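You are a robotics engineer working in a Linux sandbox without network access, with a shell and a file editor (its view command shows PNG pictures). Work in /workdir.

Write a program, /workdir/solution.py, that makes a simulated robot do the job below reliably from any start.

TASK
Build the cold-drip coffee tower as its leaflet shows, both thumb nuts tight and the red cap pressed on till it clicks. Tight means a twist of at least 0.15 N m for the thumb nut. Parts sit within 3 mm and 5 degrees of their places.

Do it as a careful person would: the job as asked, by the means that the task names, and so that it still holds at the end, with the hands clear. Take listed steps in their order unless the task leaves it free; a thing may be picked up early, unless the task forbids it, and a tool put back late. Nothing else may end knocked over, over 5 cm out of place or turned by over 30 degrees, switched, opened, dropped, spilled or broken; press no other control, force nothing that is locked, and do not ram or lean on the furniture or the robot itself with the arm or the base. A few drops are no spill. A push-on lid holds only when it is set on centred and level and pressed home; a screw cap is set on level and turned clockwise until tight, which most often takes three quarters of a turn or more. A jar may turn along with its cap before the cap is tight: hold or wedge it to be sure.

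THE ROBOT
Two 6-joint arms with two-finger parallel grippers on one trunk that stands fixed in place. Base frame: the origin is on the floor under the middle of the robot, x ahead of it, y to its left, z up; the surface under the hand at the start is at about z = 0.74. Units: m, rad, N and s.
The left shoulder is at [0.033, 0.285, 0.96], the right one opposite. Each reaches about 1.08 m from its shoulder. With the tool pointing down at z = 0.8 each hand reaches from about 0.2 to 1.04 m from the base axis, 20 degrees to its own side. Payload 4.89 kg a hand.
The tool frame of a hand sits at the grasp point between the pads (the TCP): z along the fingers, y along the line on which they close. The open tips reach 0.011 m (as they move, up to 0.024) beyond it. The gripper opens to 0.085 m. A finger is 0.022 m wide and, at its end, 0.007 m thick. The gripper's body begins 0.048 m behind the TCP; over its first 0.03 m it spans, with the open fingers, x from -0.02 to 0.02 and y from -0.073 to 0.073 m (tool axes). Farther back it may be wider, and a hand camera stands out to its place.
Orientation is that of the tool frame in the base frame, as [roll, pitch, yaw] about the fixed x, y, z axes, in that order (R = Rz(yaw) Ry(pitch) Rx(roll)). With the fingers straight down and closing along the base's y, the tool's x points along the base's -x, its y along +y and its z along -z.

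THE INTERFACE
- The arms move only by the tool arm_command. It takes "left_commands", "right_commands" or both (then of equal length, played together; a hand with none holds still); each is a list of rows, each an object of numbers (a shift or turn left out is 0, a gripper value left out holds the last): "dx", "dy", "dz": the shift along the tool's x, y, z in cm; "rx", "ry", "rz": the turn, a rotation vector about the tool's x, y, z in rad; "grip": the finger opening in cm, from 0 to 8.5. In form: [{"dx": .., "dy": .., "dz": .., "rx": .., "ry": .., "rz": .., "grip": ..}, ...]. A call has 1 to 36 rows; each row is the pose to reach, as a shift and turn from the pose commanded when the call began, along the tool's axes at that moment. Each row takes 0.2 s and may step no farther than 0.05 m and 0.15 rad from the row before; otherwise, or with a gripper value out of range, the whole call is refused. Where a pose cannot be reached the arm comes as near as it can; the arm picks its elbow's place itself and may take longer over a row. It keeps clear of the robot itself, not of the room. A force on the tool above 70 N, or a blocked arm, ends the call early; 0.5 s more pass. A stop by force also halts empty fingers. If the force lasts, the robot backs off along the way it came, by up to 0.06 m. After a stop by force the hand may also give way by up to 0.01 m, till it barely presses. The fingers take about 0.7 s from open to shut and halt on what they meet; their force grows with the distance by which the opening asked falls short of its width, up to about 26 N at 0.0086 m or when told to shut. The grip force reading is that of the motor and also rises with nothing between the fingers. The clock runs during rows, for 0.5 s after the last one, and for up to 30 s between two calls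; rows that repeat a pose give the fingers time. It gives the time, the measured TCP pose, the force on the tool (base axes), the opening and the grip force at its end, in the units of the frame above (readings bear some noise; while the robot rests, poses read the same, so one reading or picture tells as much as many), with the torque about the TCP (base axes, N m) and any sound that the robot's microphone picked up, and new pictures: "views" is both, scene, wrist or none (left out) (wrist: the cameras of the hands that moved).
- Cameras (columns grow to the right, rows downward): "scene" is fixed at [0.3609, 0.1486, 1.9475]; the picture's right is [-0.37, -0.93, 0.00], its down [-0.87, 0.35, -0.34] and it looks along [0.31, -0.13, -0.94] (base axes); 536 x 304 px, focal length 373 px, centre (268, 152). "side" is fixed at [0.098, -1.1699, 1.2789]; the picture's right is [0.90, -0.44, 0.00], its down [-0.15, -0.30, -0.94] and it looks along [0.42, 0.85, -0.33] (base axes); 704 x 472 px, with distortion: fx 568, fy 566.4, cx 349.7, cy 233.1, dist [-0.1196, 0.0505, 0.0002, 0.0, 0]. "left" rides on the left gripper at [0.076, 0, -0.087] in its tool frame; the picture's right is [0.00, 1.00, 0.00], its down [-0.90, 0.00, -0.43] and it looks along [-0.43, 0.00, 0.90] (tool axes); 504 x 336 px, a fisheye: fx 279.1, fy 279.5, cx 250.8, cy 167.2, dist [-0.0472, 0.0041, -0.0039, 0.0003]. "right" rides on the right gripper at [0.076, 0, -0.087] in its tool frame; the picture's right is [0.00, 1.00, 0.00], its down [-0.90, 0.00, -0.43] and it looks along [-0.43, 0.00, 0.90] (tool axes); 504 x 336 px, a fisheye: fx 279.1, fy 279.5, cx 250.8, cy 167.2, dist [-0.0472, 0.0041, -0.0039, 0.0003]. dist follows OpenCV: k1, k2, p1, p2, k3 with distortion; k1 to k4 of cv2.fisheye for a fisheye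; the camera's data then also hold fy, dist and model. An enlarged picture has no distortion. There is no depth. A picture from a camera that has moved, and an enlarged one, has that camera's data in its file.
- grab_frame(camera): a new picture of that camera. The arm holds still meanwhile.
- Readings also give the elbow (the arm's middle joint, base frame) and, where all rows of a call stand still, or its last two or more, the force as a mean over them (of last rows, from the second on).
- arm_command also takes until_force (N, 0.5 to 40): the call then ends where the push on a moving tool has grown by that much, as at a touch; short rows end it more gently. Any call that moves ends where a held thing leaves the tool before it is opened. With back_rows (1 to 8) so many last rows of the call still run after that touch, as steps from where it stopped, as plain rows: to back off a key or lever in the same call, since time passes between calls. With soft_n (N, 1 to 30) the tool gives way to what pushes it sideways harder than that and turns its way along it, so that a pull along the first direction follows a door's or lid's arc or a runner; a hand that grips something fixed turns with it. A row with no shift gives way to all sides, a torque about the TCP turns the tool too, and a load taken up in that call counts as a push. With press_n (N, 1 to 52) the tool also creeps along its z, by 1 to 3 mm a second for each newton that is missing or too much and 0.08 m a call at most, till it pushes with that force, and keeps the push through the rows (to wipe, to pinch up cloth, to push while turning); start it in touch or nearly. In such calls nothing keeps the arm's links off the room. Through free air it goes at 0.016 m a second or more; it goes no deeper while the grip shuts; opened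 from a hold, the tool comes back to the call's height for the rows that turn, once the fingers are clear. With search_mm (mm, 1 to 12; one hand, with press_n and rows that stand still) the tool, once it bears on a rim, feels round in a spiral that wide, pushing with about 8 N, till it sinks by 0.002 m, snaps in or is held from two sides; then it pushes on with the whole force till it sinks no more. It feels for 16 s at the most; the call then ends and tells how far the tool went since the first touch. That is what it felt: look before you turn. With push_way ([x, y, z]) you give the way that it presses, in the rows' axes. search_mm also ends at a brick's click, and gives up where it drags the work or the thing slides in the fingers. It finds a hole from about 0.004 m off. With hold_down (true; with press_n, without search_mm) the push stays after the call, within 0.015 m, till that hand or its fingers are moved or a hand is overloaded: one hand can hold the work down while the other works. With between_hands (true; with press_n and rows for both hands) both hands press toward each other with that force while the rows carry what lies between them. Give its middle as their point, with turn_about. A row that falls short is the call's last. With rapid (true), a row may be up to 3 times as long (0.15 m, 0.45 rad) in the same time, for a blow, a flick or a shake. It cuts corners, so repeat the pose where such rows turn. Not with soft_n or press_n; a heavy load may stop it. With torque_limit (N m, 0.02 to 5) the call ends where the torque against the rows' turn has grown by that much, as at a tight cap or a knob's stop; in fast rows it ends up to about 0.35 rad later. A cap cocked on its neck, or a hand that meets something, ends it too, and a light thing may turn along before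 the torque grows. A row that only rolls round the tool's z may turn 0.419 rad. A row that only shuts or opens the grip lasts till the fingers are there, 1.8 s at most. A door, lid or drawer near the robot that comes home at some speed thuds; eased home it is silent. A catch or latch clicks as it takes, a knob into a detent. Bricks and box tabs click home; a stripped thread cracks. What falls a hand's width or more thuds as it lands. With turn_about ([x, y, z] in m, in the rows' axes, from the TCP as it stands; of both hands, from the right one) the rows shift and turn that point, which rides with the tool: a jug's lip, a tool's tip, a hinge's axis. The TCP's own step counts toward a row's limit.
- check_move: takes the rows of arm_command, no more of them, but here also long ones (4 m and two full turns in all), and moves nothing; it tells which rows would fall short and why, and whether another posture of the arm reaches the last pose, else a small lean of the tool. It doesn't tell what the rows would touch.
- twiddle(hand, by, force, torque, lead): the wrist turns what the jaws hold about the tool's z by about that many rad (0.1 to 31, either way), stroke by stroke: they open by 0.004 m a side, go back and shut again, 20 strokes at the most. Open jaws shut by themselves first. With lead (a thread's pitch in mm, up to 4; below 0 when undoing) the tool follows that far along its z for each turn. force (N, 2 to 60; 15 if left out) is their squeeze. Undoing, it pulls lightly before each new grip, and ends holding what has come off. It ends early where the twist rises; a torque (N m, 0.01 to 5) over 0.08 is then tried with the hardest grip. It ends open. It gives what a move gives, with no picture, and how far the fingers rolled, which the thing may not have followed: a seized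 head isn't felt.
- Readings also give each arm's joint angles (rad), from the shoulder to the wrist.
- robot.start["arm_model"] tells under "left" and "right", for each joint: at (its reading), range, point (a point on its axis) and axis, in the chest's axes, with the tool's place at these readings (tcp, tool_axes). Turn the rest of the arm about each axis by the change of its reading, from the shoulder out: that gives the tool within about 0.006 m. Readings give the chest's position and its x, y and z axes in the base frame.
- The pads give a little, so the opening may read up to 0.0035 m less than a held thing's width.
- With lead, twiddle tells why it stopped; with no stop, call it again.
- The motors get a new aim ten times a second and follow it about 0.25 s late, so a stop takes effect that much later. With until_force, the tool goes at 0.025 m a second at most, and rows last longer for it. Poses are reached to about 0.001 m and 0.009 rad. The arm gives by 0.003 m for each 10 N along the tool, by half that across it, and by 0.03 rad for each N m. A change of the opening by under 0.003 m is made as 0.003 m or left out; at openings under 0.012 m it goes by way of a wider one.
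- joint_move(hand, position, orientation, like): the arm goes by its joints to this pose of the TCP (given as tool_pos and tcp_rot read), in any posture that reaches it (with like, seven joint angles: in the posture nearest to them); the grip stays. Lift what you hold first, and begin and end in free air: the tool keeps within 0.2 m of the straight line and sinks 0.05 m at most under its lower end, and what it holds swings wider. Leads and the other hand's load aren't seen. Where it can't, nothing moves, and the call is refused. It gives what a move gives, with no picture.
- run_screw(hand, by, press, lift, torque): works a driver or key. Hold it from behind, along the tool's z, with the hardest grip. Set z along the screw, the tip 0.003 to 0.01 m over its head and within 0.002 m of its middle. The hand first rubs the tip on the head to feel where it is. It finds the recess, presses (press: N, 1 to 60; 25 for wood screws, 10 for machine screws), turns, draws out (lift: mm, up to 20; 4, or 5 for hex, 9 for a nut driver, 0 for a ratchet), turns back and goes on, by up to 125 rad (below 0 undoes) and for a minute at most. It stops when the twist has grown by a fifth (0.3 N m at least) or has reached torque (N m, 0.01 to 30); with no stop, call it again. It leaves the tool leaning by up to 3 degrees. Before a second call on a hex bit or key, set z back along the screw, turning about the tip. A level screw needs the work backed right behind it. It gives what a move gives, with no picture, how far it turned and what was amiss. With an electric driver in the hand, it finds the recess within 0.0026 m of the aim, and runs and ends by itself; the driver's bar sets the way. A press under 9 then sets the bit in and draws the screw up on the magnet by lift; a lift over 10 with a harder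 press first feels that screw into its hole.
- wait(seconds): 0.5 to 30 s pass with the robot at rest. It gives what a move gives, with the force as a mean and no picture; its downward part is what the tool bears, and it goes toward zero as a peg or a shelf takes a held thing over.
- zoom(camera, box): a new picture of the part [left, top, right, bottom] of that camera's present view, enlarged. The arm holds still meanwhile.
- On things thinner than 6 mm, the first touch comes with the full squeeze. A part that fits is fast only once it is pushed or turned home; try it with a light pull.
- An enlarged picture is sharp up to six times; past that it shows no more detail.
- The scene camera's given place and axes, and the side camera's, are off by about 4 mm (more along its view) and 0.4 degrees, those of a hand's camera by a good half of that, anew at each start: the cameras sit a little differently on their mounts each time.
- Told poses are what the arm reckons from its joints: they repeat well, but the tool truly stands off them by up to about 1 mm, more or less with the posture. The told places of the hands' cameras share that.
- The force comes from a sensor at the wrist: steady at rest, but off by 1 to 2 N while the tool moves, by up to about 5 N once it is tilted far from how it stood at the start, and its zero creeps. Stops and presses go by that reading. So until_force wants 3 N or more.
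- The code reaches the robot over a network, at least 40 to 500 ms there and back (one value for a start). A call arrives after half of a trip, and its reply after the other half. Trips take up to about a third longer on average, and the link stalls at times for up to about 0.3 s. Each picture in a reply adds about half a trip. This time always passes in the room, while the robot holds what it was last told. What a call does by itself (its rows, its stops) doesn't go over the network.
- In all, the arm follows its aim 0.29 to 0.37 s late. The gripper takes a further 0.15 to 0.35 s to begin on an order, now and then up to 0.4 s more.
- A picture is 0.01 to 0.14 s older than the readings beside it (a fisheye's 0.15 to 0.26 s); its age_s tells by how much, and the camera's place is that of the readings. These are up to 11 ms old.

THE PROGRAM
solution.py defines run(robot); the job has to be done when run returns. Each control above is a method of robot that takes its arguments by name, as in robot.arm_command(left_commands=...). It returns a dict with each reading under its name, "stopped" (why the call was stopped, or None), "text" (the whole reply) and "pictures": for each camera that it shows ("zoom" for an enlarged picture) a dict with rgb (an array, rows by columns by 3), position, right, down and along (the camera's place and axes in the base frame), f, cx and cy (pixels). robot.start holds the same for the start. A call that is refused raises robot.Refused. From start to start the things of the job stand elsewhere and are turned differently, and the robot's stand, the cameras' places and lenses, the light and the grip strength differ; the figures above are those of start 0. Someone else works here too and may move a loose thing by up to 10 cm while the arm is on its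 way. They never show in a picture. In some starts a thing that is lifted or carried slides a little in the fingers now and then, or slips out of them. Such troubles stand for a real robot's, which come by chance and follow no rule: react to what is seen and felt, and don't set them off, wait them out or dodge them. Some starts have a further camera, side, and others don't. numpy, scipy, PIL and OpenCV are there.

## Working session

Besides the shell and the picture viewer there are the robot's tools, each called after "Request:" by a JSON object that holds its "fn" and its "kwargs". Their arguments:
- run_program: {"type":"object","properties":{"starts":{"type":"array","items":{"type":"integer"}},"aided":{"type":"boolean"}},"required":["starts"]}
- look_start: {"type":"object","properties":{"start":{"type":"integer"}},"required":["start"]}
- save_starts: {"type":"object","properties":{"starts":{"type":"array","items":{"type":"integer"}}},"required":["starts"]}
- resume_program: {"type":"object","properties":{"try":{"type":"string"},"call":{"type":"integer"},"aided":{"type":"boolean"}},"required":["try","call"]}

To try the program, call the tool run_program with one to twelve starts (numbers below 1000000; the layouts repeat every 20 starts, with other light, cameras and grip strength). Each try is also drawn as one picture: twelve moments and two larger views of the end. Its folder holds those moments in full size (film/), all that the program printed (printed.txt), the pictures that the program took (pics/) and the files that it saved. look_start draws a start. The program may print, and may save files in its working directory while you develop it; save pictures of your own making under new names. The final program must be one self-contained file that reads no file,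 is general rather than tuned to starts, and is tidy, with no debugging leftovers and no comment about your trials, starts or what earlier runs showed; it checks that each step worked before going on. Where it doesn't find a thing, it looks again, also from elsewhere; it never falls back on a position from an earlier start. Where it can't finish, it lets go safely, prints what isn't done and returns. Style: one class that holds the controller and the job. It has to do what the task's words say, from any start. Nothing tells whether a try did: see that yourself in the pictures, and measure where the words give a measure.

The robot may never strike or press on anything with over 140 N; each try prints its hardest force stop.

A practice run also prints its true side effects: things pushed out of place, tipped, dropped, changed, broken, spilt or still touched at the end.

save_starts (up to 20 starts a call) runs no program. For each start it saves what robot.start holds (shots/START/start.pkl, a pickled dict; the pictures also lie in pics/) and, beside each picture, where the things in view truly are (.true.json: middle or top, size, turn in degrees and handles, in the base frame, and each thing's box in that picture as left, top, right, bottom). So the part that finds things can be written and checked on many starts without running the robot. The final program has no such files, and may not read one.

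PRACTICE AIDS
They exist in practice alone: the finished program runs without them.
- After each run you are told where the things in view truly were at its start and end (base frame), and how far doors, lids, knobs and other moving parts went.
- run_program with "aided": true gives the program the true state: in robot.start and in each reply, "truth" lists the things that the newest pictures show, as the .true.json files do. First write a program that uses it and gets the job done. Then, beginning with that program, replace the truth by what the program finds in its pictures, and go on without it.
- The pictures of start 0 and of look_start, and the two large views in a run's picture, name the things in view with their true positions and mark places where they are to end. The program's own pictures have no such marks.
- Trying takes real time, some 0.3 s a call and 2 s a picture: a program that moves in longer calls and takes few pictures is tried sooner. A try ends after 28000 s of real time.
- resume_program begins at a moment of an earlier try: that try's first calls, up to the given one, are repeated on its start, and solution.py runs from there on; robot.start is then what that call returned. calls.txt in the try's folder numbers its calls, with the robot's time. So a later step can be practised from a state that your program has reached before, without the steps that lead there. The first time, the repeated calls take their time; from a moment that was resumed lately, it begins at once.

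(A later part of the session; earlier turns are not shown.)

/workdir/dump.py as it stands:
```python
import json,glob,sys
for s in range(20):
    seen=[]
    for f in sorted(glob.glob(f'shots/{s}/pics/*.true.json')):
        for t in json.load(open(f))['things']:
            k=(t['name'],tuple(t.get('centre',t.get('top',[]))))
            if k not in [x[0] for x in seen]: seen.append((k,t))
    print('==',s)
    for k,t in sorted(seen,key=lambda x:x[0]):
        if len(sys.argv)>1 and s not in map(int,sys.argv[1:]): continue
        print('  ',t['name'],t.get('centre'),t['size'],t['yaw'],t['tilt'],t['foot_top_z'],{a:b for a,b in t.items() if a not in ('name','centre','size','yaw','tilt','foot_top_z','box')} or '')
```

View /workdir/pics/scenes0.png

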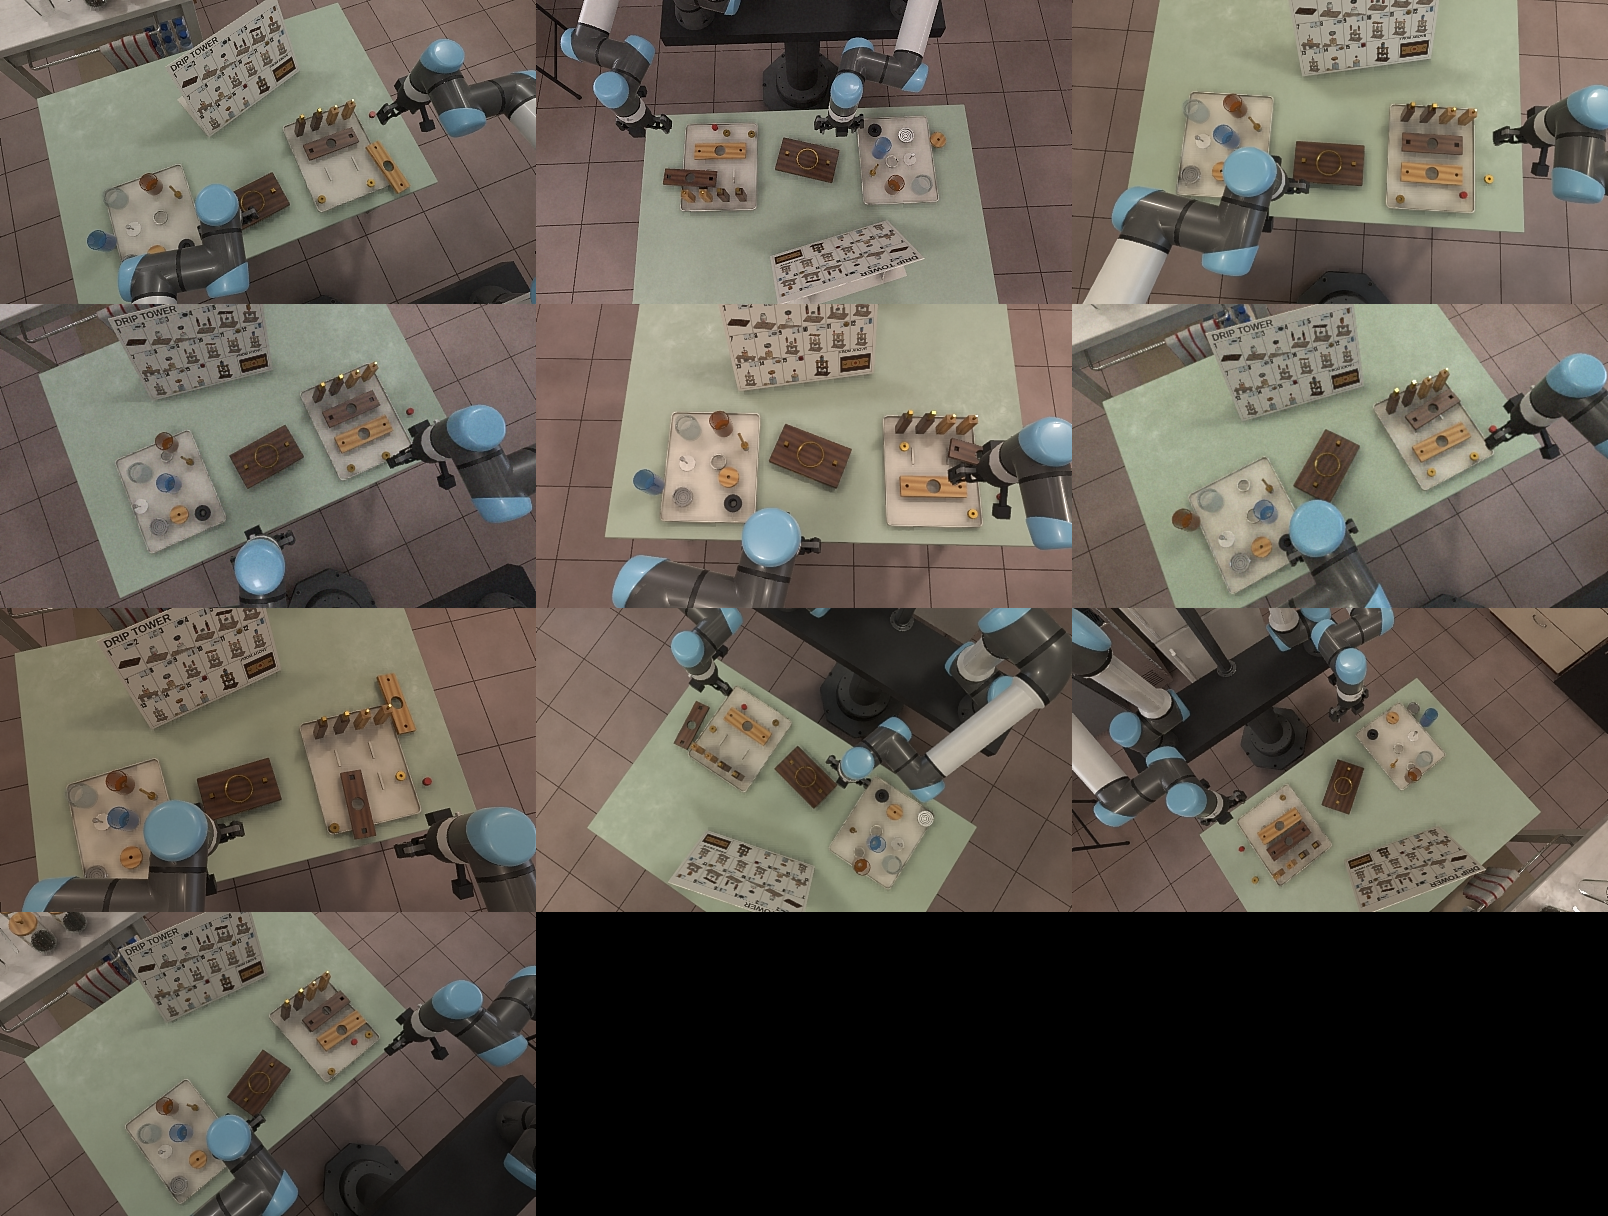

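View /workdir/pics/scenes1.png

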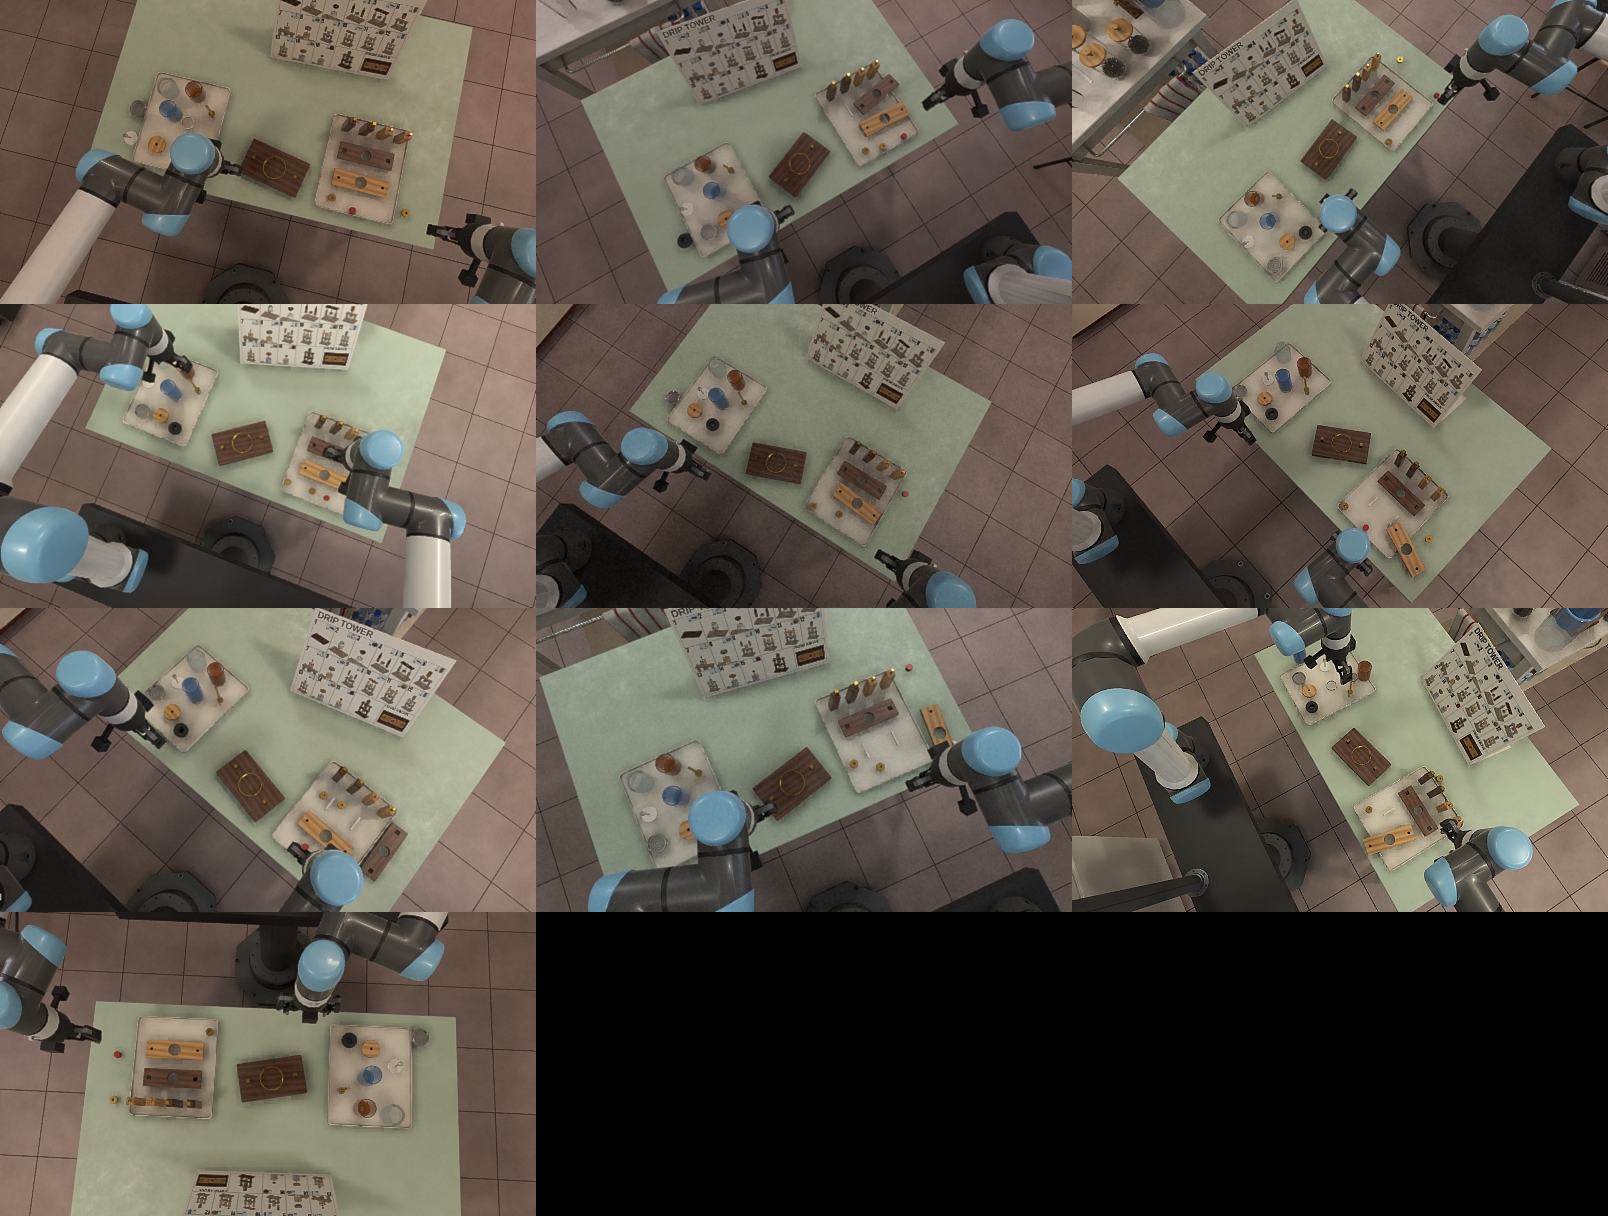

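```bash
cd /workdir; python3 dump.py | awk '/^==/{s=$2} {print}' | sed -n '86,400p' | cut -c1-110; cat > solution.py <<'E'
import numpy as np
from PIL import Image
def run(robot):
    print([m for m in dir(robot) if not m.startswith('_')])
    for i,b in enumerate([[160,0,300,70],[160,50,300,140],[165,30,235,100],[225,0,305,70],[190,70,260,140],[235,40,305,110]]):
        r=robot.zoom(camera='scene',box=b)
        p=r['pictures']['zoom']; print({k:(v if k!='rgb' else v.shape) for k,v in p.items()})
        print(r['text'])
    for b in ([390,135,570,275],[470,140,570,210],[470,195,570,265]):
        r=robot.zoom(camera='side',box=b)
        p=r['pictures']['zoom']; print({k:(v if k!='rgb' else v.shape) for k,v in p.items()})
E
```

```text
== 5
   amber grounds glass [0.843, 0.621, 0.784] [0.056, 0.056, 0.088] -97.0 0 [0.74, 0.828] 
   blue water glass [0.757, 0.411, 0.795] [0.056, 0.056, 0.102] -86.0 0 [0.744, 0.846] 
   dark shelf [0.827, -0.201, 0.758] [0.184, 0.058, 0.012] -84.0 3 [0.75, 0.767] 
   drip collar [0.66, 0.397, 0.753] [0.05, 0.05, 0.019] -88.0 0 [0.744, 0.763] 
   drip spreader [0.672, 0.54, 0.754] [0.056, 0.056, 0.02] -88.0 0 [0.744, 0.764] 
   drip tower base [0.815, 0.19, 0.763] [0.21, 0.124, 0.046] -55.0 0 [0.74, 0.786] 
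   drip valve [0.826, 0.377, 0.809] [0.022, 0.022, 0.13] -88.0 0 [0.744, 0.874] 
   lower post [0.89, -0.14, 0.815] [0.024, 0.024, 0.142] -90.0 0 [0.744, 0.886] 
   lower post [0.89, -0.08, 0.815] [0.024, 0.024, 0.142] -90.0 0 [0.744, 0.886] 
   pale shelf [0.718, -0.165, 0.758] [0.184, 0.058, 0.012] -90.0 0 [0.752, 0.764] 
   small carafe [0.872, 0.545, 0.784] [0.066, 0.066, 0.08] -88.0 0 [0.744, 0.824] 
   stone filter [0.751, 0.551, 0.773] [0.048, 0.048, 0.058] 28.0 0 [0.744, 0.802] 
   tank lid [0.684, 0.468, 0.753] [0.058, 0.058, 0.018] -88.0 0 [0.744, 0.762] 
   thumb nut [0.648, -0.085, 0.752] [0.026, 0.026, 0.016] -90.0 0 [0.744, 0.76] 
   upper post [0.89, -0.26, 0.805] [0.024, 0.024, 0.123] -90.0 0 [0.744, 0.867] 
   upper post [0.89, -0.2, 0.805] [0.024, 0.024, 0.123] -90.0 0 [0.744, 0.867] 
== 6
   amber grounds glass [0.82, 0.376, 0.788] [0.056, 0.056, 0.088] -86.0 0 [0.744, 0.832] 
   blue water glass [0.721, 0.381, 0.795] [0.056, 0.056, 0.102] -86.0 0 [0.744, 0.846] 
   dark shelf [0.621, -0.231, 0.759] [0.184, 0.058, 0.012] 176.0 0 [0.752, 0.765] 
   drip collar [0.605, 0.321, 0.753] [0.05, 0.05, 0.019] -86.0 0 [0.744, 0.763] 
   drip spreader [0.599, 0.491, 0.754] [0.056, 0.056, 0.02] -63.0 0 [0.744, 0.764] 
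   drip tower base [0.737, 0.075, 0.763] [0.21, 0.124, 0.046] -87.0 0 [0.74, 0.786] 
   drip valve [0.772, 0.308, 0.809] [0.022, 0.022, 0.13] -86.0 0 [0.744, 0.874] 
   lower post [0.84, -0.24, 0.815] [0.024, 0.024, 0.142] -90.0 0 [0.744, 0.886] 
   lower post [0.84, -0.18, 0.815] [0.024, 0.024, 0.142] -90.0 0 [0.744, 0.886] 
   pale shelf [0.876, -0.423, 0.753] [0.184, 0.058, 0.012] 2.0 14 [0.74, 0.766] 
   small carafe [0.816, 0.492, 0.784] [0.066, 0.066, 0.08] 15.0 0 [0.744, 0.824] 
   stone filter [0.737, 0.457, 0.773] [0.048, 0.048, 0.058] -101.0 0 [0.744, 0.802] 
   tank lid [0.625, 0.393, 0.753] [0.058, 0.058, 0.018] -86.0 0 [0.744, 0.762] 
   thumb nut [0.574, -0.153, 0.752] [0.026, 0.026, 0.016] -125.0 0 [0.744, 0.76] 
   upper post [0.84, -0.36, 0.805] [0.024, 0.024, 0.123] -90.0 0 [0.744, 0.867] 
   upper post [0.84, -0.3, 0.805] [0.024, 0.024, 0.123] -90.0 0 [0.744, 0.867] 
== 7
   amber grounds glass [0.763, 0.358, 0.788] [0.056, 0.056, 0.088] -6.0 0 [0.744, 0.832] 
   blue water glass [0.67, 0.359, 0.795] [0.056, 0.056, 0.102] 69.0 0 [0.744, 0.846] 
   dark shelf [0.68, -0.447, 0.746] [0.184, 0.058, 0.012] 7.0 0 [0.74, 0.752] 
   drip collar [0.51, 0.295, 0.753] [0.05, 0.05, 0.019] -90.0 0 [0.744, 0.763] 
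   drip spreader [0.494, 0.47, 0.755] [0.056, 0.056, 0.02] -23.0 2 [0.743, 0.766] 
   drip tower base [0.606, 0.023, 0.763] [0.21, 0.124, 0.046] -102.0 0 [0.74, 0.786] 
   drip valve [0.675, 0.27, 0.809] [0.022, 0.022, 0.13] -90.0 0 [0.744, 0.874] 
   lower post [0.74, -0.24, 0.815] [0.024, 0.024, 0.142] -90.0 0 [0.744, 0.886] 
   lower post [0.74, -0.18, 0.815] [0.024, 0.024, 0.142] -90.0 0 [0.744, 0.886] 
   pale shelf [0.568, -0.265, 0.758] [0.184, 0.058, 0.012] -90.0 0 [0.752, 0.764] 
   small carafe [0.699, 0.451, 0.784] [0.066, 0.066, 0.08] -99.0 0 [0.744, 0.824] 
   stone filter [0.625, 0.437, 0.773] [0.048, 0.048, 0.058] -90.0 0 [0.744, 0.802] 
   tank lid [0.535, 0.365, 0.753] [0.058, 0.058, 0.018] -90.0 0 [0.744, 0.762] 
   thumb nut [0.498, -0.185, 0.752] [0.026, 0.026, 0.016] -90.0 0 [0.744, 0.76] 
   upper post [0.74, -0.36, 0.805] [0.024, 0.024, 0.123] -90.0 0 [0.744, 0.867] 
   upper post [0.74, -0.3, 0.805] [0.024, 0.024, 0.123] -90.0 0 [0.744, 0.867] 
== 8
   amber grounds glass [0.811, 0.35, 0.788] [0.056, 0.056, 0.088] -165.0 0 [0.744, 0.832] 
   blue water glass [0.658, 0.574, 0.791] [0.056, 0.056, 0.102] -66.0 0 [0.74, 0.842] 
   dark shelf [0.71, -0.215, 0.758] [0.184, 0.058, 0.012] -90.0 0 [0.752, 0.764] 
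   drip collar [0.56, 0.345, 0.753] [0.05, 0.05, 0.019] -90.0 0 [0.744, 0.763] 
   drip spreader [0.575, 0.573, 0.753] [0.056, 0.056, 0.02] 3.0 7 [0.739, 0.766] 
   drip tower base [0.665, 0.098, 0.763] [0.21, 0.124, 0.046] -56.0 0 [0.74, 0.786] 
   drip valve [0.725, 0.32, 0.809] [0.022, 0.022, 0.13] -90.0 0 [0.744, 0.874] 
   lower post [0.79, -0.19, 0.815] [0.024, 0.024, 0.142] -90.0 0 [0.744, 0.886] 
   lower post [0.79, -0.13, 0.815] [0.024, 0.024, 0.142] -90.0 0 [0.744, 0.886] 
   pale shelf [0.637, -0.21, 0.758] [0.184, 0.058, 0.012] 88.0 0 [0.752, 0.764] 
   small carafe [0.786, 0.446, 0.784] [0.066, 0.066, 0.08] -176.0 0 [0.744, 0.824] 
   stone filter [0.675, 0.487, 0.773] [0.048, 0.048, 0.058] -90.0 0 [0.744, 0.802] 
   tank lid [0.553, 0.467, 0.753] [0.058, 0.058, 0.018] 21.0 0 [0.744, 0.762] 
   thumb nut [0.548, -0.135, 0.752] [0.026, 0.026, 0.016] -90.0 0 [0.744, 0.76] 
   upper post [0.79, -0.31, 0.805] [0.024, 0.024, 0.123] -90.0 0 [0.744, 0.867] 
   upper post [0.79, -0.25, 0.805] [0.024, 0.024, 0.123] -90.0 0 [0.744, 0.867] 
== 9
   amber grounds glass [0.828, 0.435, 0.788] [0.056, 0.056, 0.088] -90.0 0 [0.744, 0.832] 
   blue water glass [0.73, 0.447, 0.795] [0.056, 0.056, 0.102] -90.0 0 [0.744, 0.846] 
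   dark shelf [0.758, -0.208, 0.759] [0.184, 0.058, 0.012] -91.0 0 [0.752, 0.765] 
   drip collar [0.61, 0.395, 0.753] [0.05, 0.05, 0.019] -90.0 0 [0.744, 0.763] 
   drip spreader [0.61, 0.561, 0.754] [0.056, 0.056, 0.02] 28.0 0 [0.744, 0.764] 
   drip tower base [0.705, 0.148, 0.763] [0.21, 0.124, 0.046] -75.0 0 [0.74, 0.786] 
   drip valve [0.775, 0.37, 0.809] [0.022, 0.022, 0.13] -90.0 0 [0.744, 0.874] 
   lower post [0.84, -0.14, 0.815] [0.024, 0.024, 0.142] -90.0 0 [0.744, 0.886] 
   lower post [0.84, -0.08, 0.815] [0.024, 0.024, 0.142] -90.0 0 [0.744, 0.886] 
   pale shelf [0.668, -0.201, 0.758] [0.184, 0.058, 0.012] -93.0 0 [0.752, 0.764] 
   small carafe [0.8, 0.537, 0.784] [0.066, 0.066, 0.08] -91.0 0 [0.744, 0.824] 
   stone filter [0.725, 0.537, 0.773] [0.048, 0.048, 0.058] -90.0 0 [0.744, 0.802] 
   tank lid [0.635, 0.465, 0.753] [0.058, 0.058, 0.018] -90.0 0 [0.744, 0.762] 
   thumb nut [0.578, -0.074, 0.752] [0.026, 0.026, 0.016] -41.0 0 [0.744, 0.76] 
   upper post [0.84, -0.26, 0.805] [0.024, 0.024, 0.123] -90.0 0 [0.744, 0.867] 
   upper post [0.84, -0.2, 0.805] [0.024, 0.024, 0.123] -90.0 0 [0.744, 0.867] 
== 10
   amber grounds glass [0.878, 0.335, 0.788] [0.056, 0.056, 0.088] -90.0 0 [0.744, 0.832] 
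   blue water glass [0.794, 0.394, 0.795] [0.056, 0.056, 0.102] 1.0 0 [0.744, 0.846] 
   dark shelf [0.81, -0.265, 0.758] [0.184, 0.058, 0.012] -90.0 0 [0.752, 0.764] 
   drip collar [0.66, 0.295, 0.753] [0.05, 0.05, 0.019] -90.0 0 [0.744, 0.763] 
   drip spreader [0.787, 0.522, 0.753] [0.056, 0.056, 0.02] -57.0 7 [0.738, 0.768] 
   drip tower base [0.699, 0.023, 0.763] [0.21, 0.124, 0.046] -101.0 0 [0.74, 0.786] 
   drip valve [0.825, 0.27, 0.809] [0.022, 0.022, 0.13] -90.0 0 [0.744, 0.874] 
   lower post [0.89, -0.24, 0.815] [0.024, 0.024, 0.142] -90.0 0 [0.744, 0.886] 
   lower post [0.89, -0.18, 0.815] [0.024, 0.024, 0.142] -90.0 0 [0.744, 0.886] 
   pale shelf [0.718, -0.265, 0.758] [0.184, 0.058, 0.012] -90.0 0 [0.752, 0.764] 
   small carafe [0.875, 0.437, 0.784] [0.066, 0.066, 0.08] -90.0 0 [0.744, 0.824] 
   stone filter [0.684, 0.524, 0.769] [0.048, 0.048, 0.058] -150.0 0 [0.74, 0.798] 
   tank lid [0.682, 0.427, 0.753] [0.058, 0.058, 0.018] -6.0 0 [0.744, 0.762] 
   thumb nut [0.648, -0.185, 0.752] [0.026, 0.026, 0.016] -90.0 0 [0.744, 0.76] 
   upper post [0.89, -0.36, 0.805] [0.024, 0.024, 0.123] -90.0 0 [0.744, 0.867] 
   upper post [0.89, -0.3, 0.805] [0.024, 0.024, 0.123] -90.0 0 [0.744, 0.867] 
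== 11
   amber grounds glass [0.828, 0.285, 0.788] [0.056, 0.056, 0.088] -90.0 0 [0.744, 0.832] 
   blue water glass [0.73, 0.297, 0.795] [0.056, 0.056, 0.102] -90.0 0 [0.744, 0.846] 
   dark shelf [0.762, -0.386, 0.758] [0.184, 0.058, 0.012] -79.0 1 [0.751, 0.765] 
   drip collar [0.641, 0.473, 0.749] [0.05, 0.05, 0.019] 23.0 0 [0.74, 0.759] 
   drip spreader [0.625, 0.387, 0.754] [0.056, 0.056, 0.02] -90.0 0 [0.744, 0.764] 
   drip tower base [0.675, -0.002, 0.763] [0.21, 0.124, 0.046] -67.0 0 [0.74, 0.786] 
   drip valve [0.775, 0.22, 0.809] [0.022, 0.022, 0.13] -90.0 0 [0.744, 0.874] 
   lower post [0.84, -0.29, 0.815] [0.024, 0.024, 0.142] -90.0 0 [0.744, 0.886] 
   lower post [0.84, -0.23, 0.815] [0.024, 0.024, 0.142] -90.0 0 [0.744, 0.886] 
   pale shelf [0.665, -0.359, 0.759] [0.184, 0.058, 0.012] 88.0 0 [0.752, 0.765] 
   small carafe [0.838, 0.377, 0.784] [0.066, 0.066, 0.08] 83.0 0 [0.744, 0.824] 
   stone filter [0.734, 0.42, 0.773] [0.048, 0.048, 0.058] 28.0 0 [0.744, 0.802] 
   tank lid [0.635, 0.315, 0.753] [0.058, 0.058, 0.018] -90.0 0 [0.744, 0.762] 
   thumb nut [0.598, -0.235, 0.752] [0.026, 0.026, 0.016] -90.0 0 [0.744, 0.76] 
   upper post [0.84, -0.41, 0.805] [0.024, 0.024, 0.123] -90.0 0 [0.744, 0.867] 
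   upper post [0.84, -0.35, 0.805] [0.024, 0.024, 0.123] -90.0 0 [0.744, 0.867] 
== 12
   amber grounds glass [0.885, 0.445, 0.788] [0.056, 0.056, 0.088] -94.0 0 [0.744, 0.832] 
   blue water glass [0.788, 0.463, 0.795] [0.056, 0.056, 0.102] -94.0 0 [0.744, 0.846] 
   dark shelf [0.81, -0.165, 0.758] [0.184, 0.058, 0.012] -90.0 0 [0.752, 0.764] 
   drip collar [0.664, 0.419, 0.753] [0.05, 0.05, 0.019] -94.0 0 [0.744, 0.763] 
   drip spreader [0.672, 0.578, 0.754] [0.056, 0.056, 0.02] 52.0 0 [0.744, 0.764] 
   drip tower base [0.807, 0.123, 0.763] [0.21, 0.124, 0.046] -85.0 0 [0.74, 0.786] 
   drip valve [0.828, 0.383, 0.809] [0.022, 0.022, 0.13] -94.0 0 [0.744, 0.874] 
   lower post [0.89, -0.14, 0.815] [0.024, 0.024, 0.142] -90.0 0 [0.744, 0.886] 
   lower post [0.89, -0.08, 0.815] [0.024, 0.024, 0.142] -90.0 0 [0.744, 0.886] 
   pale shelf [0.718, -0.165, 0.758] [0.184, 0.058, 0.012] -90.0 0 [0.752, 0.764] 
   small carafe [0.888, 0.547, 0.784] [0.066, 0.066, 0.08] -94.0 0 [0.744, 0.824] 
   stone filter [0.804, 0.584, 0.773] [0.048, 0.048, 0.058] 62.0 0 [0.744, 0.802] 
   tank lid [0.694, 0.487, 0.753] [0.058, 0.058, 0.018] -94.0 0 [0.744, 0.762] 
   thumb nut [0.648, -0.054, 0.752] [0.026, 0.026, 0.016] -165.0 0 [0.744, 0.76] 
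   upper post [0.89, -0.26, 0.805] [0.024, 0.024, 0.123] -90.0 0 [0.744, 0.867] 
   upper post [0.89, -0.2, 0.805] [0.024, 0.024, 0.123] -90.0 0 [0.744, 0.867] 
== 13
   amber grounds glass [0.751, 0.406, 0.788] [0.056, 0.056, 0.088] -91.0 0 [0.744, 0.832] 
   blue water glass [0.653, 0.419, 0.795] [0.056, 0.056, 0.102] -91.0 0 [0.744, 0.846] 
   dark shelf [0.66, -0.215, 0.758] [0.184, 0.058, 0.012] -90.0 0 [0.752, 0.764] 
   drip collar [0.532, 0.369, 0.753] [0.05, 0.05, 0.019] -91.0 0 [0.744, 0.763] 
   drip spreader [0.55, 0.511, 0.754] [0.056, 0.056, 0.02] -91.0 0 [0.744, 0.764] 
   drip tower base [0.572, 0.112, 0.763] [0.21, 0.124, 0.046] -54.0 0 [0.74, 0.786] 
   drip valve [0.697, 0.341, 0.809] [0.022, 0.022, 0.13] -91.0 0 [0.744, 0.874] 
   lower post [0.74, -0.19, 0.815] [0.024, 0.024, 0.142] -90.0 0 [0.744, 0.886] 
   lower post [0.74, -0.13, 0.815] [0.024, 0.024, 0.142] -90.0 0 [0.744, 0.886] 
   pale shelf [0.568, -0.215, 0.758] [0.184, 0.058, 0.012] -90.0 0 [0.752, 0.764] 
   small carafe [0.76, 0.522, 0.784] [0.066, 0.066, 0.08] -126.0 0 [0.744, 0.824] 
   stone filter [0.663, 0.539, 0.773] [0.048, 0.048, 0.058] 93.0 0 [0.744, 0.802] 
   tank lid [0.559, 0.439, 0.753] [0.058, 0.058, 0.018] -91.0 0 [0.744, 0.762] 
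   thumb nut [0.497, -0.099, 0.752] [0.026, 0.026, 0.016] -55.0 0 [0.744, 0.76] 
   upper post [0.74, -0.31, 0.805] [0.024, 0.024, 0.123] -90.0 0 [0.744, 0.867] 
   upper post [0.74, -0.25, 0.805] [0.024, 0.024, 0.123] -90.0 0 [0.744, 0.867] 
== 14
   amber grounds glass [0.878, 0.285, 0.788] [0.056, 0.056, 0.088] -90.0 0 [0.744, 0.832] 
   blue water glass [0.78, 0.297, 0.795] [0.056, 0.056, 0.102] -90.0 0 [0.744, 0.846] 
   dark shelf [0.81, -0.315, 0.758] [0.184, 0.058, 0.012] -90.0 0 [0.752, 0.764] 
   drip collar [0.69, 0.279, 0.753] [0.05, 0.05, 0.019] 126.0 0 [0.744, 0.763] 
   drip spreader [0.696, 0.472, 0.753] [0.056, 0.056, 0.02] 33.0 7 [0.738, 0.768] 
   drip tower base [0.695, -0.01, 0.763] [0.21, 0.124, 0.046] -69.0 0 [0.74, 0.786] 
   drip valve [0.825, 0.22, 0.809] [0.022, 0.022, 0.13] -90.0 0 [0.744, 0.874] 
   lower post [0.89, -0.29, 0.815] [0.024, 0.024, 0.142] -90.0 0 [0.744, 0.886] 
   lower post [0.89, -0.23, 0.815] [0.024, 0.024, 0.142] -90.0 0 [0.744, 0.886] 
   pale shelf [0.726, -0.343, 0.758] [0.184, 0.058, 0.012] -94.0 0 [0.752, 0.764] 
   small carafe [0.887, 0.389, 0.784] [0.066, 0.066, 0.08] -91.0 0 [0.744, 0.824] 
   stone filter [0.775, 0.387, 0.773] [0.048, 0.048, 0.058] -90.0 0 [0.744, 0.802] 
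   tank lid [0.699, 0.371, 0.753] [0.058, 0.058, 0.018] 95.0 0 [0.744, 0.762] 
   thumb nut [0.633, -0.211, 0.752] [0.026, 0.026, 0.016] -40.0 0 [0.744, 0.76] 
   upper post [0.89, -0.41, 0.805] [0.024, 0.024, 0.123] -90.0 0 [0.744, 0.867] 
   upper post [0.89, -0.35, 0.805] [0.024, 0.024, 0.123] -90.0 0 [0.744, 0.867] 
== 15
   amber grounds glass [0.949, 0.345, 0.788] [0.056, 0.056, 0.088] -90.0 0 [0.744, 0.832] 
   blue water glass [0.851, 0.357, 0.795] [0.056, 0.056, 0.102] -90.0 0 [0.744, 0.846] 
   dark shelf [0.86, -0.265, 0.758] [0.184, 0.058, 0.012] -90.0 0 [0.752, 0.764] 
   drip collar [0.731, 0.304, 0.753] [0.05, 0.05, 0.019] -90.0 0 [0.744, 0.763] 
   drip spreader [0.705, 0.467, 0.755] [0.056, 0.056, 0.02] -145.0 2 [0.743, 0.767] 
   drip tower base [0.839, 0.024, 0.763] [0.21, 0.124, 0.046] -54.0 0 [0.74, 0.786] 
   drip valve [0.896, 0.28, 0.809] [0.022, 0.022, 0.13] -90.0 0 [0.744, 0.874] 
   lower post [0.94, -0.24, 0.815] [0.024, 0.024, 0.142] -90.0 0 [0.744, 0.886] 
   lower post [0.94, -0.18, 0.815] [0.024, 0.024, 0.142] -90.0 0 [0.744, 0.886] 
   pale shelf [0.726, -0.414, 0.757] [0.184, 0.058, 0.012] 73.0 7 [0.74, 0.774] 
   small carafe [0.94, 0.47, 0.784] [0.066, 0.066, 0.08] 95.0 0 [0.744, 0.824] 
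   stone filter [0.822, 0.432, 0.773] [0.048, 0.048, 0.058] 4.0 0 [0.744, 0.802] 
   tank lid [0.756, 0.374, 0.753] [0.058, 0.058, 0.018] -90.0 0 [0.744, 0.762] 
   thumb nut [0.68, -0.156, 0.752] [0.026, 0.026, 0.016] 44.0 0 [0.744, 0.76] 
   upper post [0.94, -0.36, 0.805] [0.024, 0.024, 0.123] -90.0 0 [0.744, 0.867] 
   upper post [0.94, -0.3, 0.805] [0.024, 0.024, 0.123] -90.0 0 [0.744, 0.867] 
== 16
   amber grounds glass [0.903, 0.35, 0.788] [0.056, 0.056, 0.088] -94.0 0 [0.744, 0.832] 
   blue water glass [0.806, 0.368, 0.795] [0.056, 0.056, 0.102] -94.0 0 [0.744, 0.846] 
   dark shelf [0.798, -0.434, 0.746] [0.184, 0.058, 0.012] -179.0 0 [0.74, 0.752] 
   drip collar [0.683, 0.324, 0.753] [0.05, 0.05, 0.019] -94.0 0 [0.744, 0.763] 
   drip spreader [0.731, 0.484, 0.754] [0.056, 0.056, 0.02] -70.0 0 [0.744, 0.764] 
   drip tower base [0.69, 0.021, 0.763] [0.21, 0.124, 0.046] -101.0 0 [0.74, 0.786] 
   drip valve [0.846, 0.289, 0.809] [0.022, 0.022, 0.13] -94.0 0 [0.744, 0.874] 
   lower post [0.89, -0.24, 0.815] [0.024, 0.024, 0.142] -90.0 0 [0.744, 0.886] 
   lower post [0.89, -0.18, 0.815] [0.024, 0.024, 0.142] -90.0 0 [0.744, 0.886] 
   pale shelf [0.718, -0.265, 0.758] [0.184, 0.058, 0.012] -90.0 0 [0.752, 0.764] 
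   small carafe [0.906, 0.452, 0.784] [0.066, 0.066, 0.08] -94.0 0 [0.744, 0.824] 
   stone filter [0.807, 0.459, 0.773] [0.048, 0.048, 0.058] -94.0 0 [0.744, 0.802] 
   tank lid [0.712, 0.392, 0.753] [0.058, 0.058, 0.018] -94.0 0 [0.744, 0.762] 
   thumb nut [0.816, -0.183, 0.752] [0.026, 0.026, 0.016] 157.0 0 [0.744, 0.76] 
   upper post [0.89, -0.36, 0.805] [0.024, 0.024, 0.123] -90.0 0 [0.744, 0.867] 
   upper post [0.89, -0.3, 0.805] [0.024, 0.024, 0.123] -90.0 0 [0.744, 0.867] 
== 17
   amber grounds glass [0.854, 0.296, 0.788] [0.056, 0.056, 0.088] -88.0 0 [0.744, 0.832] 
   blue water glass [0.756, 0.304, 0.795] [0.056, 0.056, 0.102] -88.0 0 [0.744, 0.846] 
   dark shelf [0.76, -0.315, 0.758] [0.184, 0.058, 0.012] -90.0 0 [0.752, 0.764] 
   drip collar [0.638, 0.248, 0.753] [0.05, 0.05, 0.019] -88.0 0 [0.744, 0.763] 
   drip spreader [0.66, 0.418, 0.754] [0.056, 0.056, 0.02] -171.0 0 [0.744, 0.764] 
   drip tower base [0.666, -0.016, 0.763] [0.21, 0.124, 0.046] -75.0 0 [0.74, 0.786] 
   drip valve [0.804, 0.229, 0.809] [0.022, 0.022, 0.13] -88.0 0 [0.744, 0.874] 
   lower post [0.84, -0.29, 0.815] [0.024, 0.024, 0.142] -90.0 0 [0.744, 0.886] 
   lower post [0.84, -0.23, 0.815] [0.024, 0.024, 0.142] -90.0 0 [0.744, 0.886] 
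   pale shelf [0.628, -0.5, 0.746] [0.184, 0.058, 0.012] 174.0 0 [0.74, 0.752] 
   small carafe [0.847, 0.398, 0.784] [0.066, 0.066, 0.08] -88.0 0 [0.744, 0.824] 
   stone filter [0.751, 0.414, 0.773] [0.048, 0.048, 0.058] -102.0 0 [0.744, 0.802] 
   tank lid [0.66, 0.319, 0.753] [0.058, 0.058, 0.018] -88.0 0 [0.744, 0.762] 
   thumb nut [0.646, -0.213, 0.752] [0.026, 0.026, 0.016] 80.0 0 [0.744, 0.76] 
   upper post [0.84, -0.41, 0.805] [0.024, 0.024, 0.123] -90.0 0 [0.744, 0.867] 
   upper post [0.84, -0.35, 0.805] [0.024, 0.024, 0.123] -90.0 0 [0.744, 0.867] 
== 18
   amber grounds glass [0.814, 0.412, 0.788] [0.056, 0.056, 0.088] -133.0 0 [0.744, 0.832] 
   blue water glass [0.623, 0.617, 0.791] [0.056, 0.056, 0.102] 68.0 0 [0.74, 0.842] 
   dark shelf [0.706, -0.166, 0.758] [0.184, 0.058, 0.012] -90.0 0 [0.752, 0.764] 
   drip collar [0.56, 0.395, 0.753] [0.05, 0.05, 0.019] -90.0 0 [0.744, 0.763] 
   drip spreader [0.575, 0.537, 0.754] [0.056, 0.056, 0.02] -90.0 0 [0.744, 0.764] 
   drip tower base [0.63, 0.118, 0.763] [0.21, 0.124, 0.046] -76.0 0 [0.74, 0.786] 
   drip valve [0.725, 0.37, 0.809] [0.022, 0.022, 0.13] -90.0 0 [0.744, 0.874] 
   lower post [0.786, -0.141, 0.815] [0.024, 0.024, 0.142] -90.0 0 [0.744, 0.886] 
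   lower post [0.786, -0.081, 0.815] [0.024, 0.024, 0.142] -90.0 0 [0.744, 0.886] 
   pale shelf [0.559, -0.203, 0.759] [0.184, 0.058, 0.012] 168.0 0 [0.752, 0.765] 
   small carafe [0.775, 0.537, 0.784] [0.066, 0.066, 0.08] -90.0 0 [0.744, 0.824] 
   stone filter [0.699, 0.537, 0.773] [0.048, 0.048, 0.058] 107.0 0 [0.744, 0.802] 
   tank lid [0.585, 0.465, 0.753] [0.058, 0.058, 0.018] -90.0 0 [0.744, 0.762] 
   thumb nut [0.551, -0.075, 0.752] [0.026, 0.026, 0.016] 20.0 0 [0.744, 0.76] 
   upper post [0.786, -0.261, 0.805] [0.024, 0.024, 0.123] -90.0 0 [0.744, 0.867] 
   upper post [0.786, -0.201, 0.805] [0.024, 0.024, 0.123] -90.0 0 [0.744, 0.867] 
== 19
   amber grounds glass [0.778, 0.285, 0.788] [0.056, 0.056, 0.088] -90.0 0 [0.744, 0.832] 
   blue water glass [0.68, 0.297, 0.795] [0.056, 0.056, 0.102] -90.0 0 [0.744, 0.846] 
   dark shelf [0.71, -0.315, 0.758] [0.184, 0.058, 0.012] -90.0 0 [0.752, 0.764] 
   drip collar [0.56, 0.245, 0.753] [0.05, 0.05, 0.019] -90.0 0 [0.744, 0.763] 
   drip spreader [0.539, 0.472, 0.753] [0.056, 0.056, 0.02] 50.0 7 [0.738, 0.768] 
   drip tower base [0.695, 0.0, 0.763] [0.21, 0.124, 0.046] -79.0 0 [0.74, 0.786] 
   drip valve [0.725, 0.22, 0.809] [0.022, 0.022, 0.13] -90.0 0 [0.744, 0.874] 
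   lower post [0.79, -0.29, 0.815] [0.024, 0.024, 0.142] -90.0 0 [0.744, 0.886] 
   lower post [0.79, -0.23, 0.815] [0.024, 0.024, 0.142] -90.0 0 [0.744, 0.886] 
   pale shelf [0.618, -0.315, 0.758] [0.184, 0.058, 0.012] -90.0 0 [0.752, 0.764] 
   small carafe [0.793, 0.378, 0.784] [0.066, 0.066, 0.08] 26.0 0 [0.744, 0.824] 
   stone filter [0.636, 0.396, 0.773] [0.048, 0.048, 0.058] 101.0 0 [0.744, 0.802] 
   tank lid [0.585, 0.315, 0.753] [0.058, 0.058, 0.018] -90.0 0 [0.744, 0.762] 
   thumb nut [0.553, -0.208, 0.752] [0.026, 0.026, 0.016] 165.0 0 [0.744, 0.76] 
   upper post [0.79, -0.41, 0.805] [0.024, 0.024, 0.123] -90.0 0 [0.744, 0.867] 
   upper post [0.79, -0.35, 0.805] [0.024, 0.024, 0.123] -90.0 0 [0.744, 0.867] 
```

Request:
{"fn": "run_program", "kwargs": {"starts": [0]}}

```text
start 0: the program ran to its end; ended at 2 s after 9 calls; force stops 0; side effects: none; picture: runs/002_start0/film.png
truly, at the start (base frame, m): drip tower base middle [0.616, 0.105, 0.763], turned -84.0 degrees; small carafe middle [0.784, 0.509, 0.784], turned 71.0 degrees; drip collar middle [0.56, 0.345, 0.753], turned -90.0 degrees; lower post middle [0.79, -0.13, 0.815], turned -90.0 degrees; upper post middle [0.79, -0.25, 0.805], turned -90.0 degrees; lower post middle [0.79, -0.19, 0.815], turned -90.0 degrees; upper post middle [0.79, -0.31, 0.805], turned -90.0 degrees; dark shelf middle [0.71, -0.215, 0.758], turned -90.0 degrees; pale shelf middle [0.568, -0.358, 0.756], turned 9.0 degrees; amber grounds glass middle [0.778, 0.385, 0.788], turned -90.0 degrees; stone filter middle [0.675, 0.487, 0.773], turned -90.0 degrees; drip spreader middle [0.574, 0.518, 0.755], turned -88.0 degrees; blue water glass middle [0.66, 0.568, 0.791], turned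 -95.0 degrees; drip valve middle [0.725, 0.32, 0.809], turned -90.0 degrees; tank lid middle [0.571, 0.438, 0.753], turned -88.0 degrees; thumb nut middle [0.546, -0.108, 0.752], turned 104.0 degrees
truly, at the end (base frame, m): drip tower base middle [0.616, 0.105, 0.763], turned -84.0 degrees; small carafe middle [0.784, 0.509, 0.784], turned 71.0 degrees; drip collar middle [0.56, 0.345, 0.753], turned -90.0 degrees; lower post middle [0.79, -0.13, 0.815], turned -90.0 degrees; upper post middle [0.79, -0.25, 0.805], turned -90.0 degrees; lower post middle [0.79, -0.19, 0.815], turned -90.0 degrees; upper post middle [0.79, -0.31, 0.805], turned -90.0 degrees; dark shelf middle [0.71, -0.215, 0.758], turned -90.0 degrees; pale shelf middle [0.568, -0.358, 0.756], turned 9.0 degrees; amber grounds glass middle [0.778, 0.385, 0.788], turned -90.0 degrees; stone filter middle [0.675, 0.487, 0.773], turned -90.0 degrees; drip spreader middle [0.574, 0.518, 0.755], turned -88.0 degrees; blue water glass middle [0.66, 0.568, 0.791], turned -95.0 degrees; drip valve middle [0.725, 0.32, 0.809], turned -90.0 degrees; tank lid middle [0.571, 0.438, 0.753], turned -88.0 degrees; thumb nut middle [0.546, -0.108, 0.752], turned 104.0 degrees
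rray([-0.8741,  0.3486, -0.3383]), 'along': array([ 0.3143, -0.1253, -0.941 ]), 'f': 1429.5, 'cx': 413.5, 'cy': 581.9, 'age_s': 0.027, 'rgb': (304, 536, 3)}
3.83 times; it has an f, cx and cy of its own
{'position': array([0.3609, 0.1486, 1.9475]), 'right': array([-0.3705, -0.9288,  0.    ]), 'down': array([-0.8741,  0.3486, -0.3383]), 'along': array([ 0.3143, -0.1253, -0.941 ]), 'f': 1261.2, 'cx': 396.4, 'cy': 344.5, 'age_s': 0.021, 'rgb': (304, 536, 3)}
3.38 times; it has an f, cx and cy of its own
{'position': array([0.3609, 0.1486, 1.9475]), 'right': array([-0.3705, -0.9288,  0.    ]), 'down': array([-0.8741,  0.3486, -0.3383]), 'along': array([ 0.3143, -0.1253, -0.941 ]), 'f': 1621.5, 'cx': 563.3, 'cy': 529.8, 'age_s': 0.038, 'rgb': (304, 536, 3)}
4.34 times; it has an f, cx and cy of its own
{'position': array([0.3609, 0.1486, 1.9475]), 'right': array([-0.3705, -0.9288,  0.    ]), 'down': array([-0.8741,  0.3486, -0.3383]), 'along': array([ 0.3143, -0.1253, -0.941 ]), 'f': 1621.5, 'cx': 281.0, 'cy': 660.1, 'age_s': 0.031, 'rgb': (304, 536, 3)}
4.34 times; it has an f, cx and cy of its own
{'position': array([0.3609, 0.1486, 1.9475]), 'right': array([-0.3705, -0.9288,  0.    ]), 'down': array([-0.8741,  0.3486, -0.3383]), 'along': array([ 0.3143, -0.1253, -0.941 ]), 'f': 1621.5, 'cx': 454.7, 'cy': 356.1, 'age_s': 0.015, 'rgb': (304, 536, 3)}
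4.34 times; it has an f, cx and cy of its own
{'position': array([0.3609, 0.1486, 1.9475]), 'right': array([-0.3705, -0.9288,  0.    ]), 'down': array([-0.8741,  0.3486, -0.3383]), 'along': array([ 0.3143, -0.1253, -0.941 ]), 'f': 1621.5, 'cx': 259.3, 'cy': 486.4, 'age_s': 0.031, 'rgb': (304, 536, 3)}
4.34 times; it has an f, cx and cy of its own
{'position': array([ 0.098 , -1.1699,  1.2789]), 'right': array([ 0.8959, -0.4442,  0.    ]), 'down': array([-0.1468, -0.2961, -0.9438]), 'along': array([ 0.4193,  0.8456, -0.3305]), 'f': 1877.3, 'cx': -86.7, 'cy': 332.1, 'age_s': 0.042, 'rgb': (474, 704, 3)}
{'position': array([ 0.098 , -1.1699,  1.2789]), 'right': array([ 0.8959, -0.4442,  0.    ]), 'down': array([-0.1468, -0.2961, -0.9438]), 'along': array([ 0.4193,  0.8456, -0.3305]), 'f': 3732.2, 'cx': -784.4, 'cy': 626.5, 'age_s': 0.035, 'rgb': (474, 704, 3)}
{'position': array([ 0.098 , -1.1699,  1.2789]), 'right': array([ 0.8959, -0.4442,  0.    ]), 'down': array([-0.1468, -0.2961, -0.9438]), 'along': array([ 0.4193,  0.8456, -0.3305]), 'f': 3763.7, 'cx': -791.9, 'cy': 257.7, 'age_s': 0.019, 'rgb': (474, 704, 3)}
```

```bash
cd /workdir; ls -R runs/002_start0; cat runs/002_start0/printed.txt | head -5; cat runs/002_start0/calls.txt
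```

```text
runs/002_start0:
calls.txt
film
film.png
pics
printed.txt
solution.py

runs/002_start0/film:
00_0s.png
01_0s.png
02_0s.png
03_0s.png
04_0s.png
05_0s.png
06_2s.png
07_2s.png
08_2s.png
09_2s.png
10_2s.png
11_2s.png

runs/002_start0/pics:
000_left.json
000_left.png
000_right.json
000_right.png
000_scene.json
000_scene.png
000_side.json
000_side.png
001_zoom.json
001_zoom.png
002_zoom.json
002_zoom.png
003_zoom.json
003_zoom.png
004_zoom.json
004_zoom.png
005_zoom.json
005_zoom.png
006_zoom.json
006_zoom.png
007_zoom.json
007_zoom.png
008_zoom.json
008_zoom.png
009_zoom.json
009_zoom.png
['Refused', 'start']
{'position': array([0.3609, 0.1486, 1.9475]), 'right': array([-0.3705, -0.9288,  0.    ]), 'down': array([-0.8741,  0.3486, -0.3383]), 'along': array([ 0.3143, -0.1253, -0.941 ]), 'f': 1429.5, 'cx': 413.5, 'cy': 581.9, 'age_s': 0.027, 'rgb': (304, 536, 3)}
3.83 times; it has an f, cx and cy of its own
{'position': array([0.3609, 0.1486, 1.9475]), 'right': array([-0.3705, -0.9288,  0.    ]), 'down': array([-0.8741,  0.3486, -0.3383]), 'along': array([ 0.3143, -0.1253, -0.941 ]), 'f': 1261.2, 'cx': 396.4, 'cy': 344.5, 'age_s': 0.021, 'rgb': (304, 536, 3)}
3.38 times; it has an f, cx and cy of its own
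1 0.1 s zoom
2 0.4 s zoom
3 0.6 s zoom
4 0.9 s zoom
5 1.1 s zoom
6 1.4 s zoom
7 1.6 s zoom
8 1.9 s zoom
9 2.2 s zoom
```

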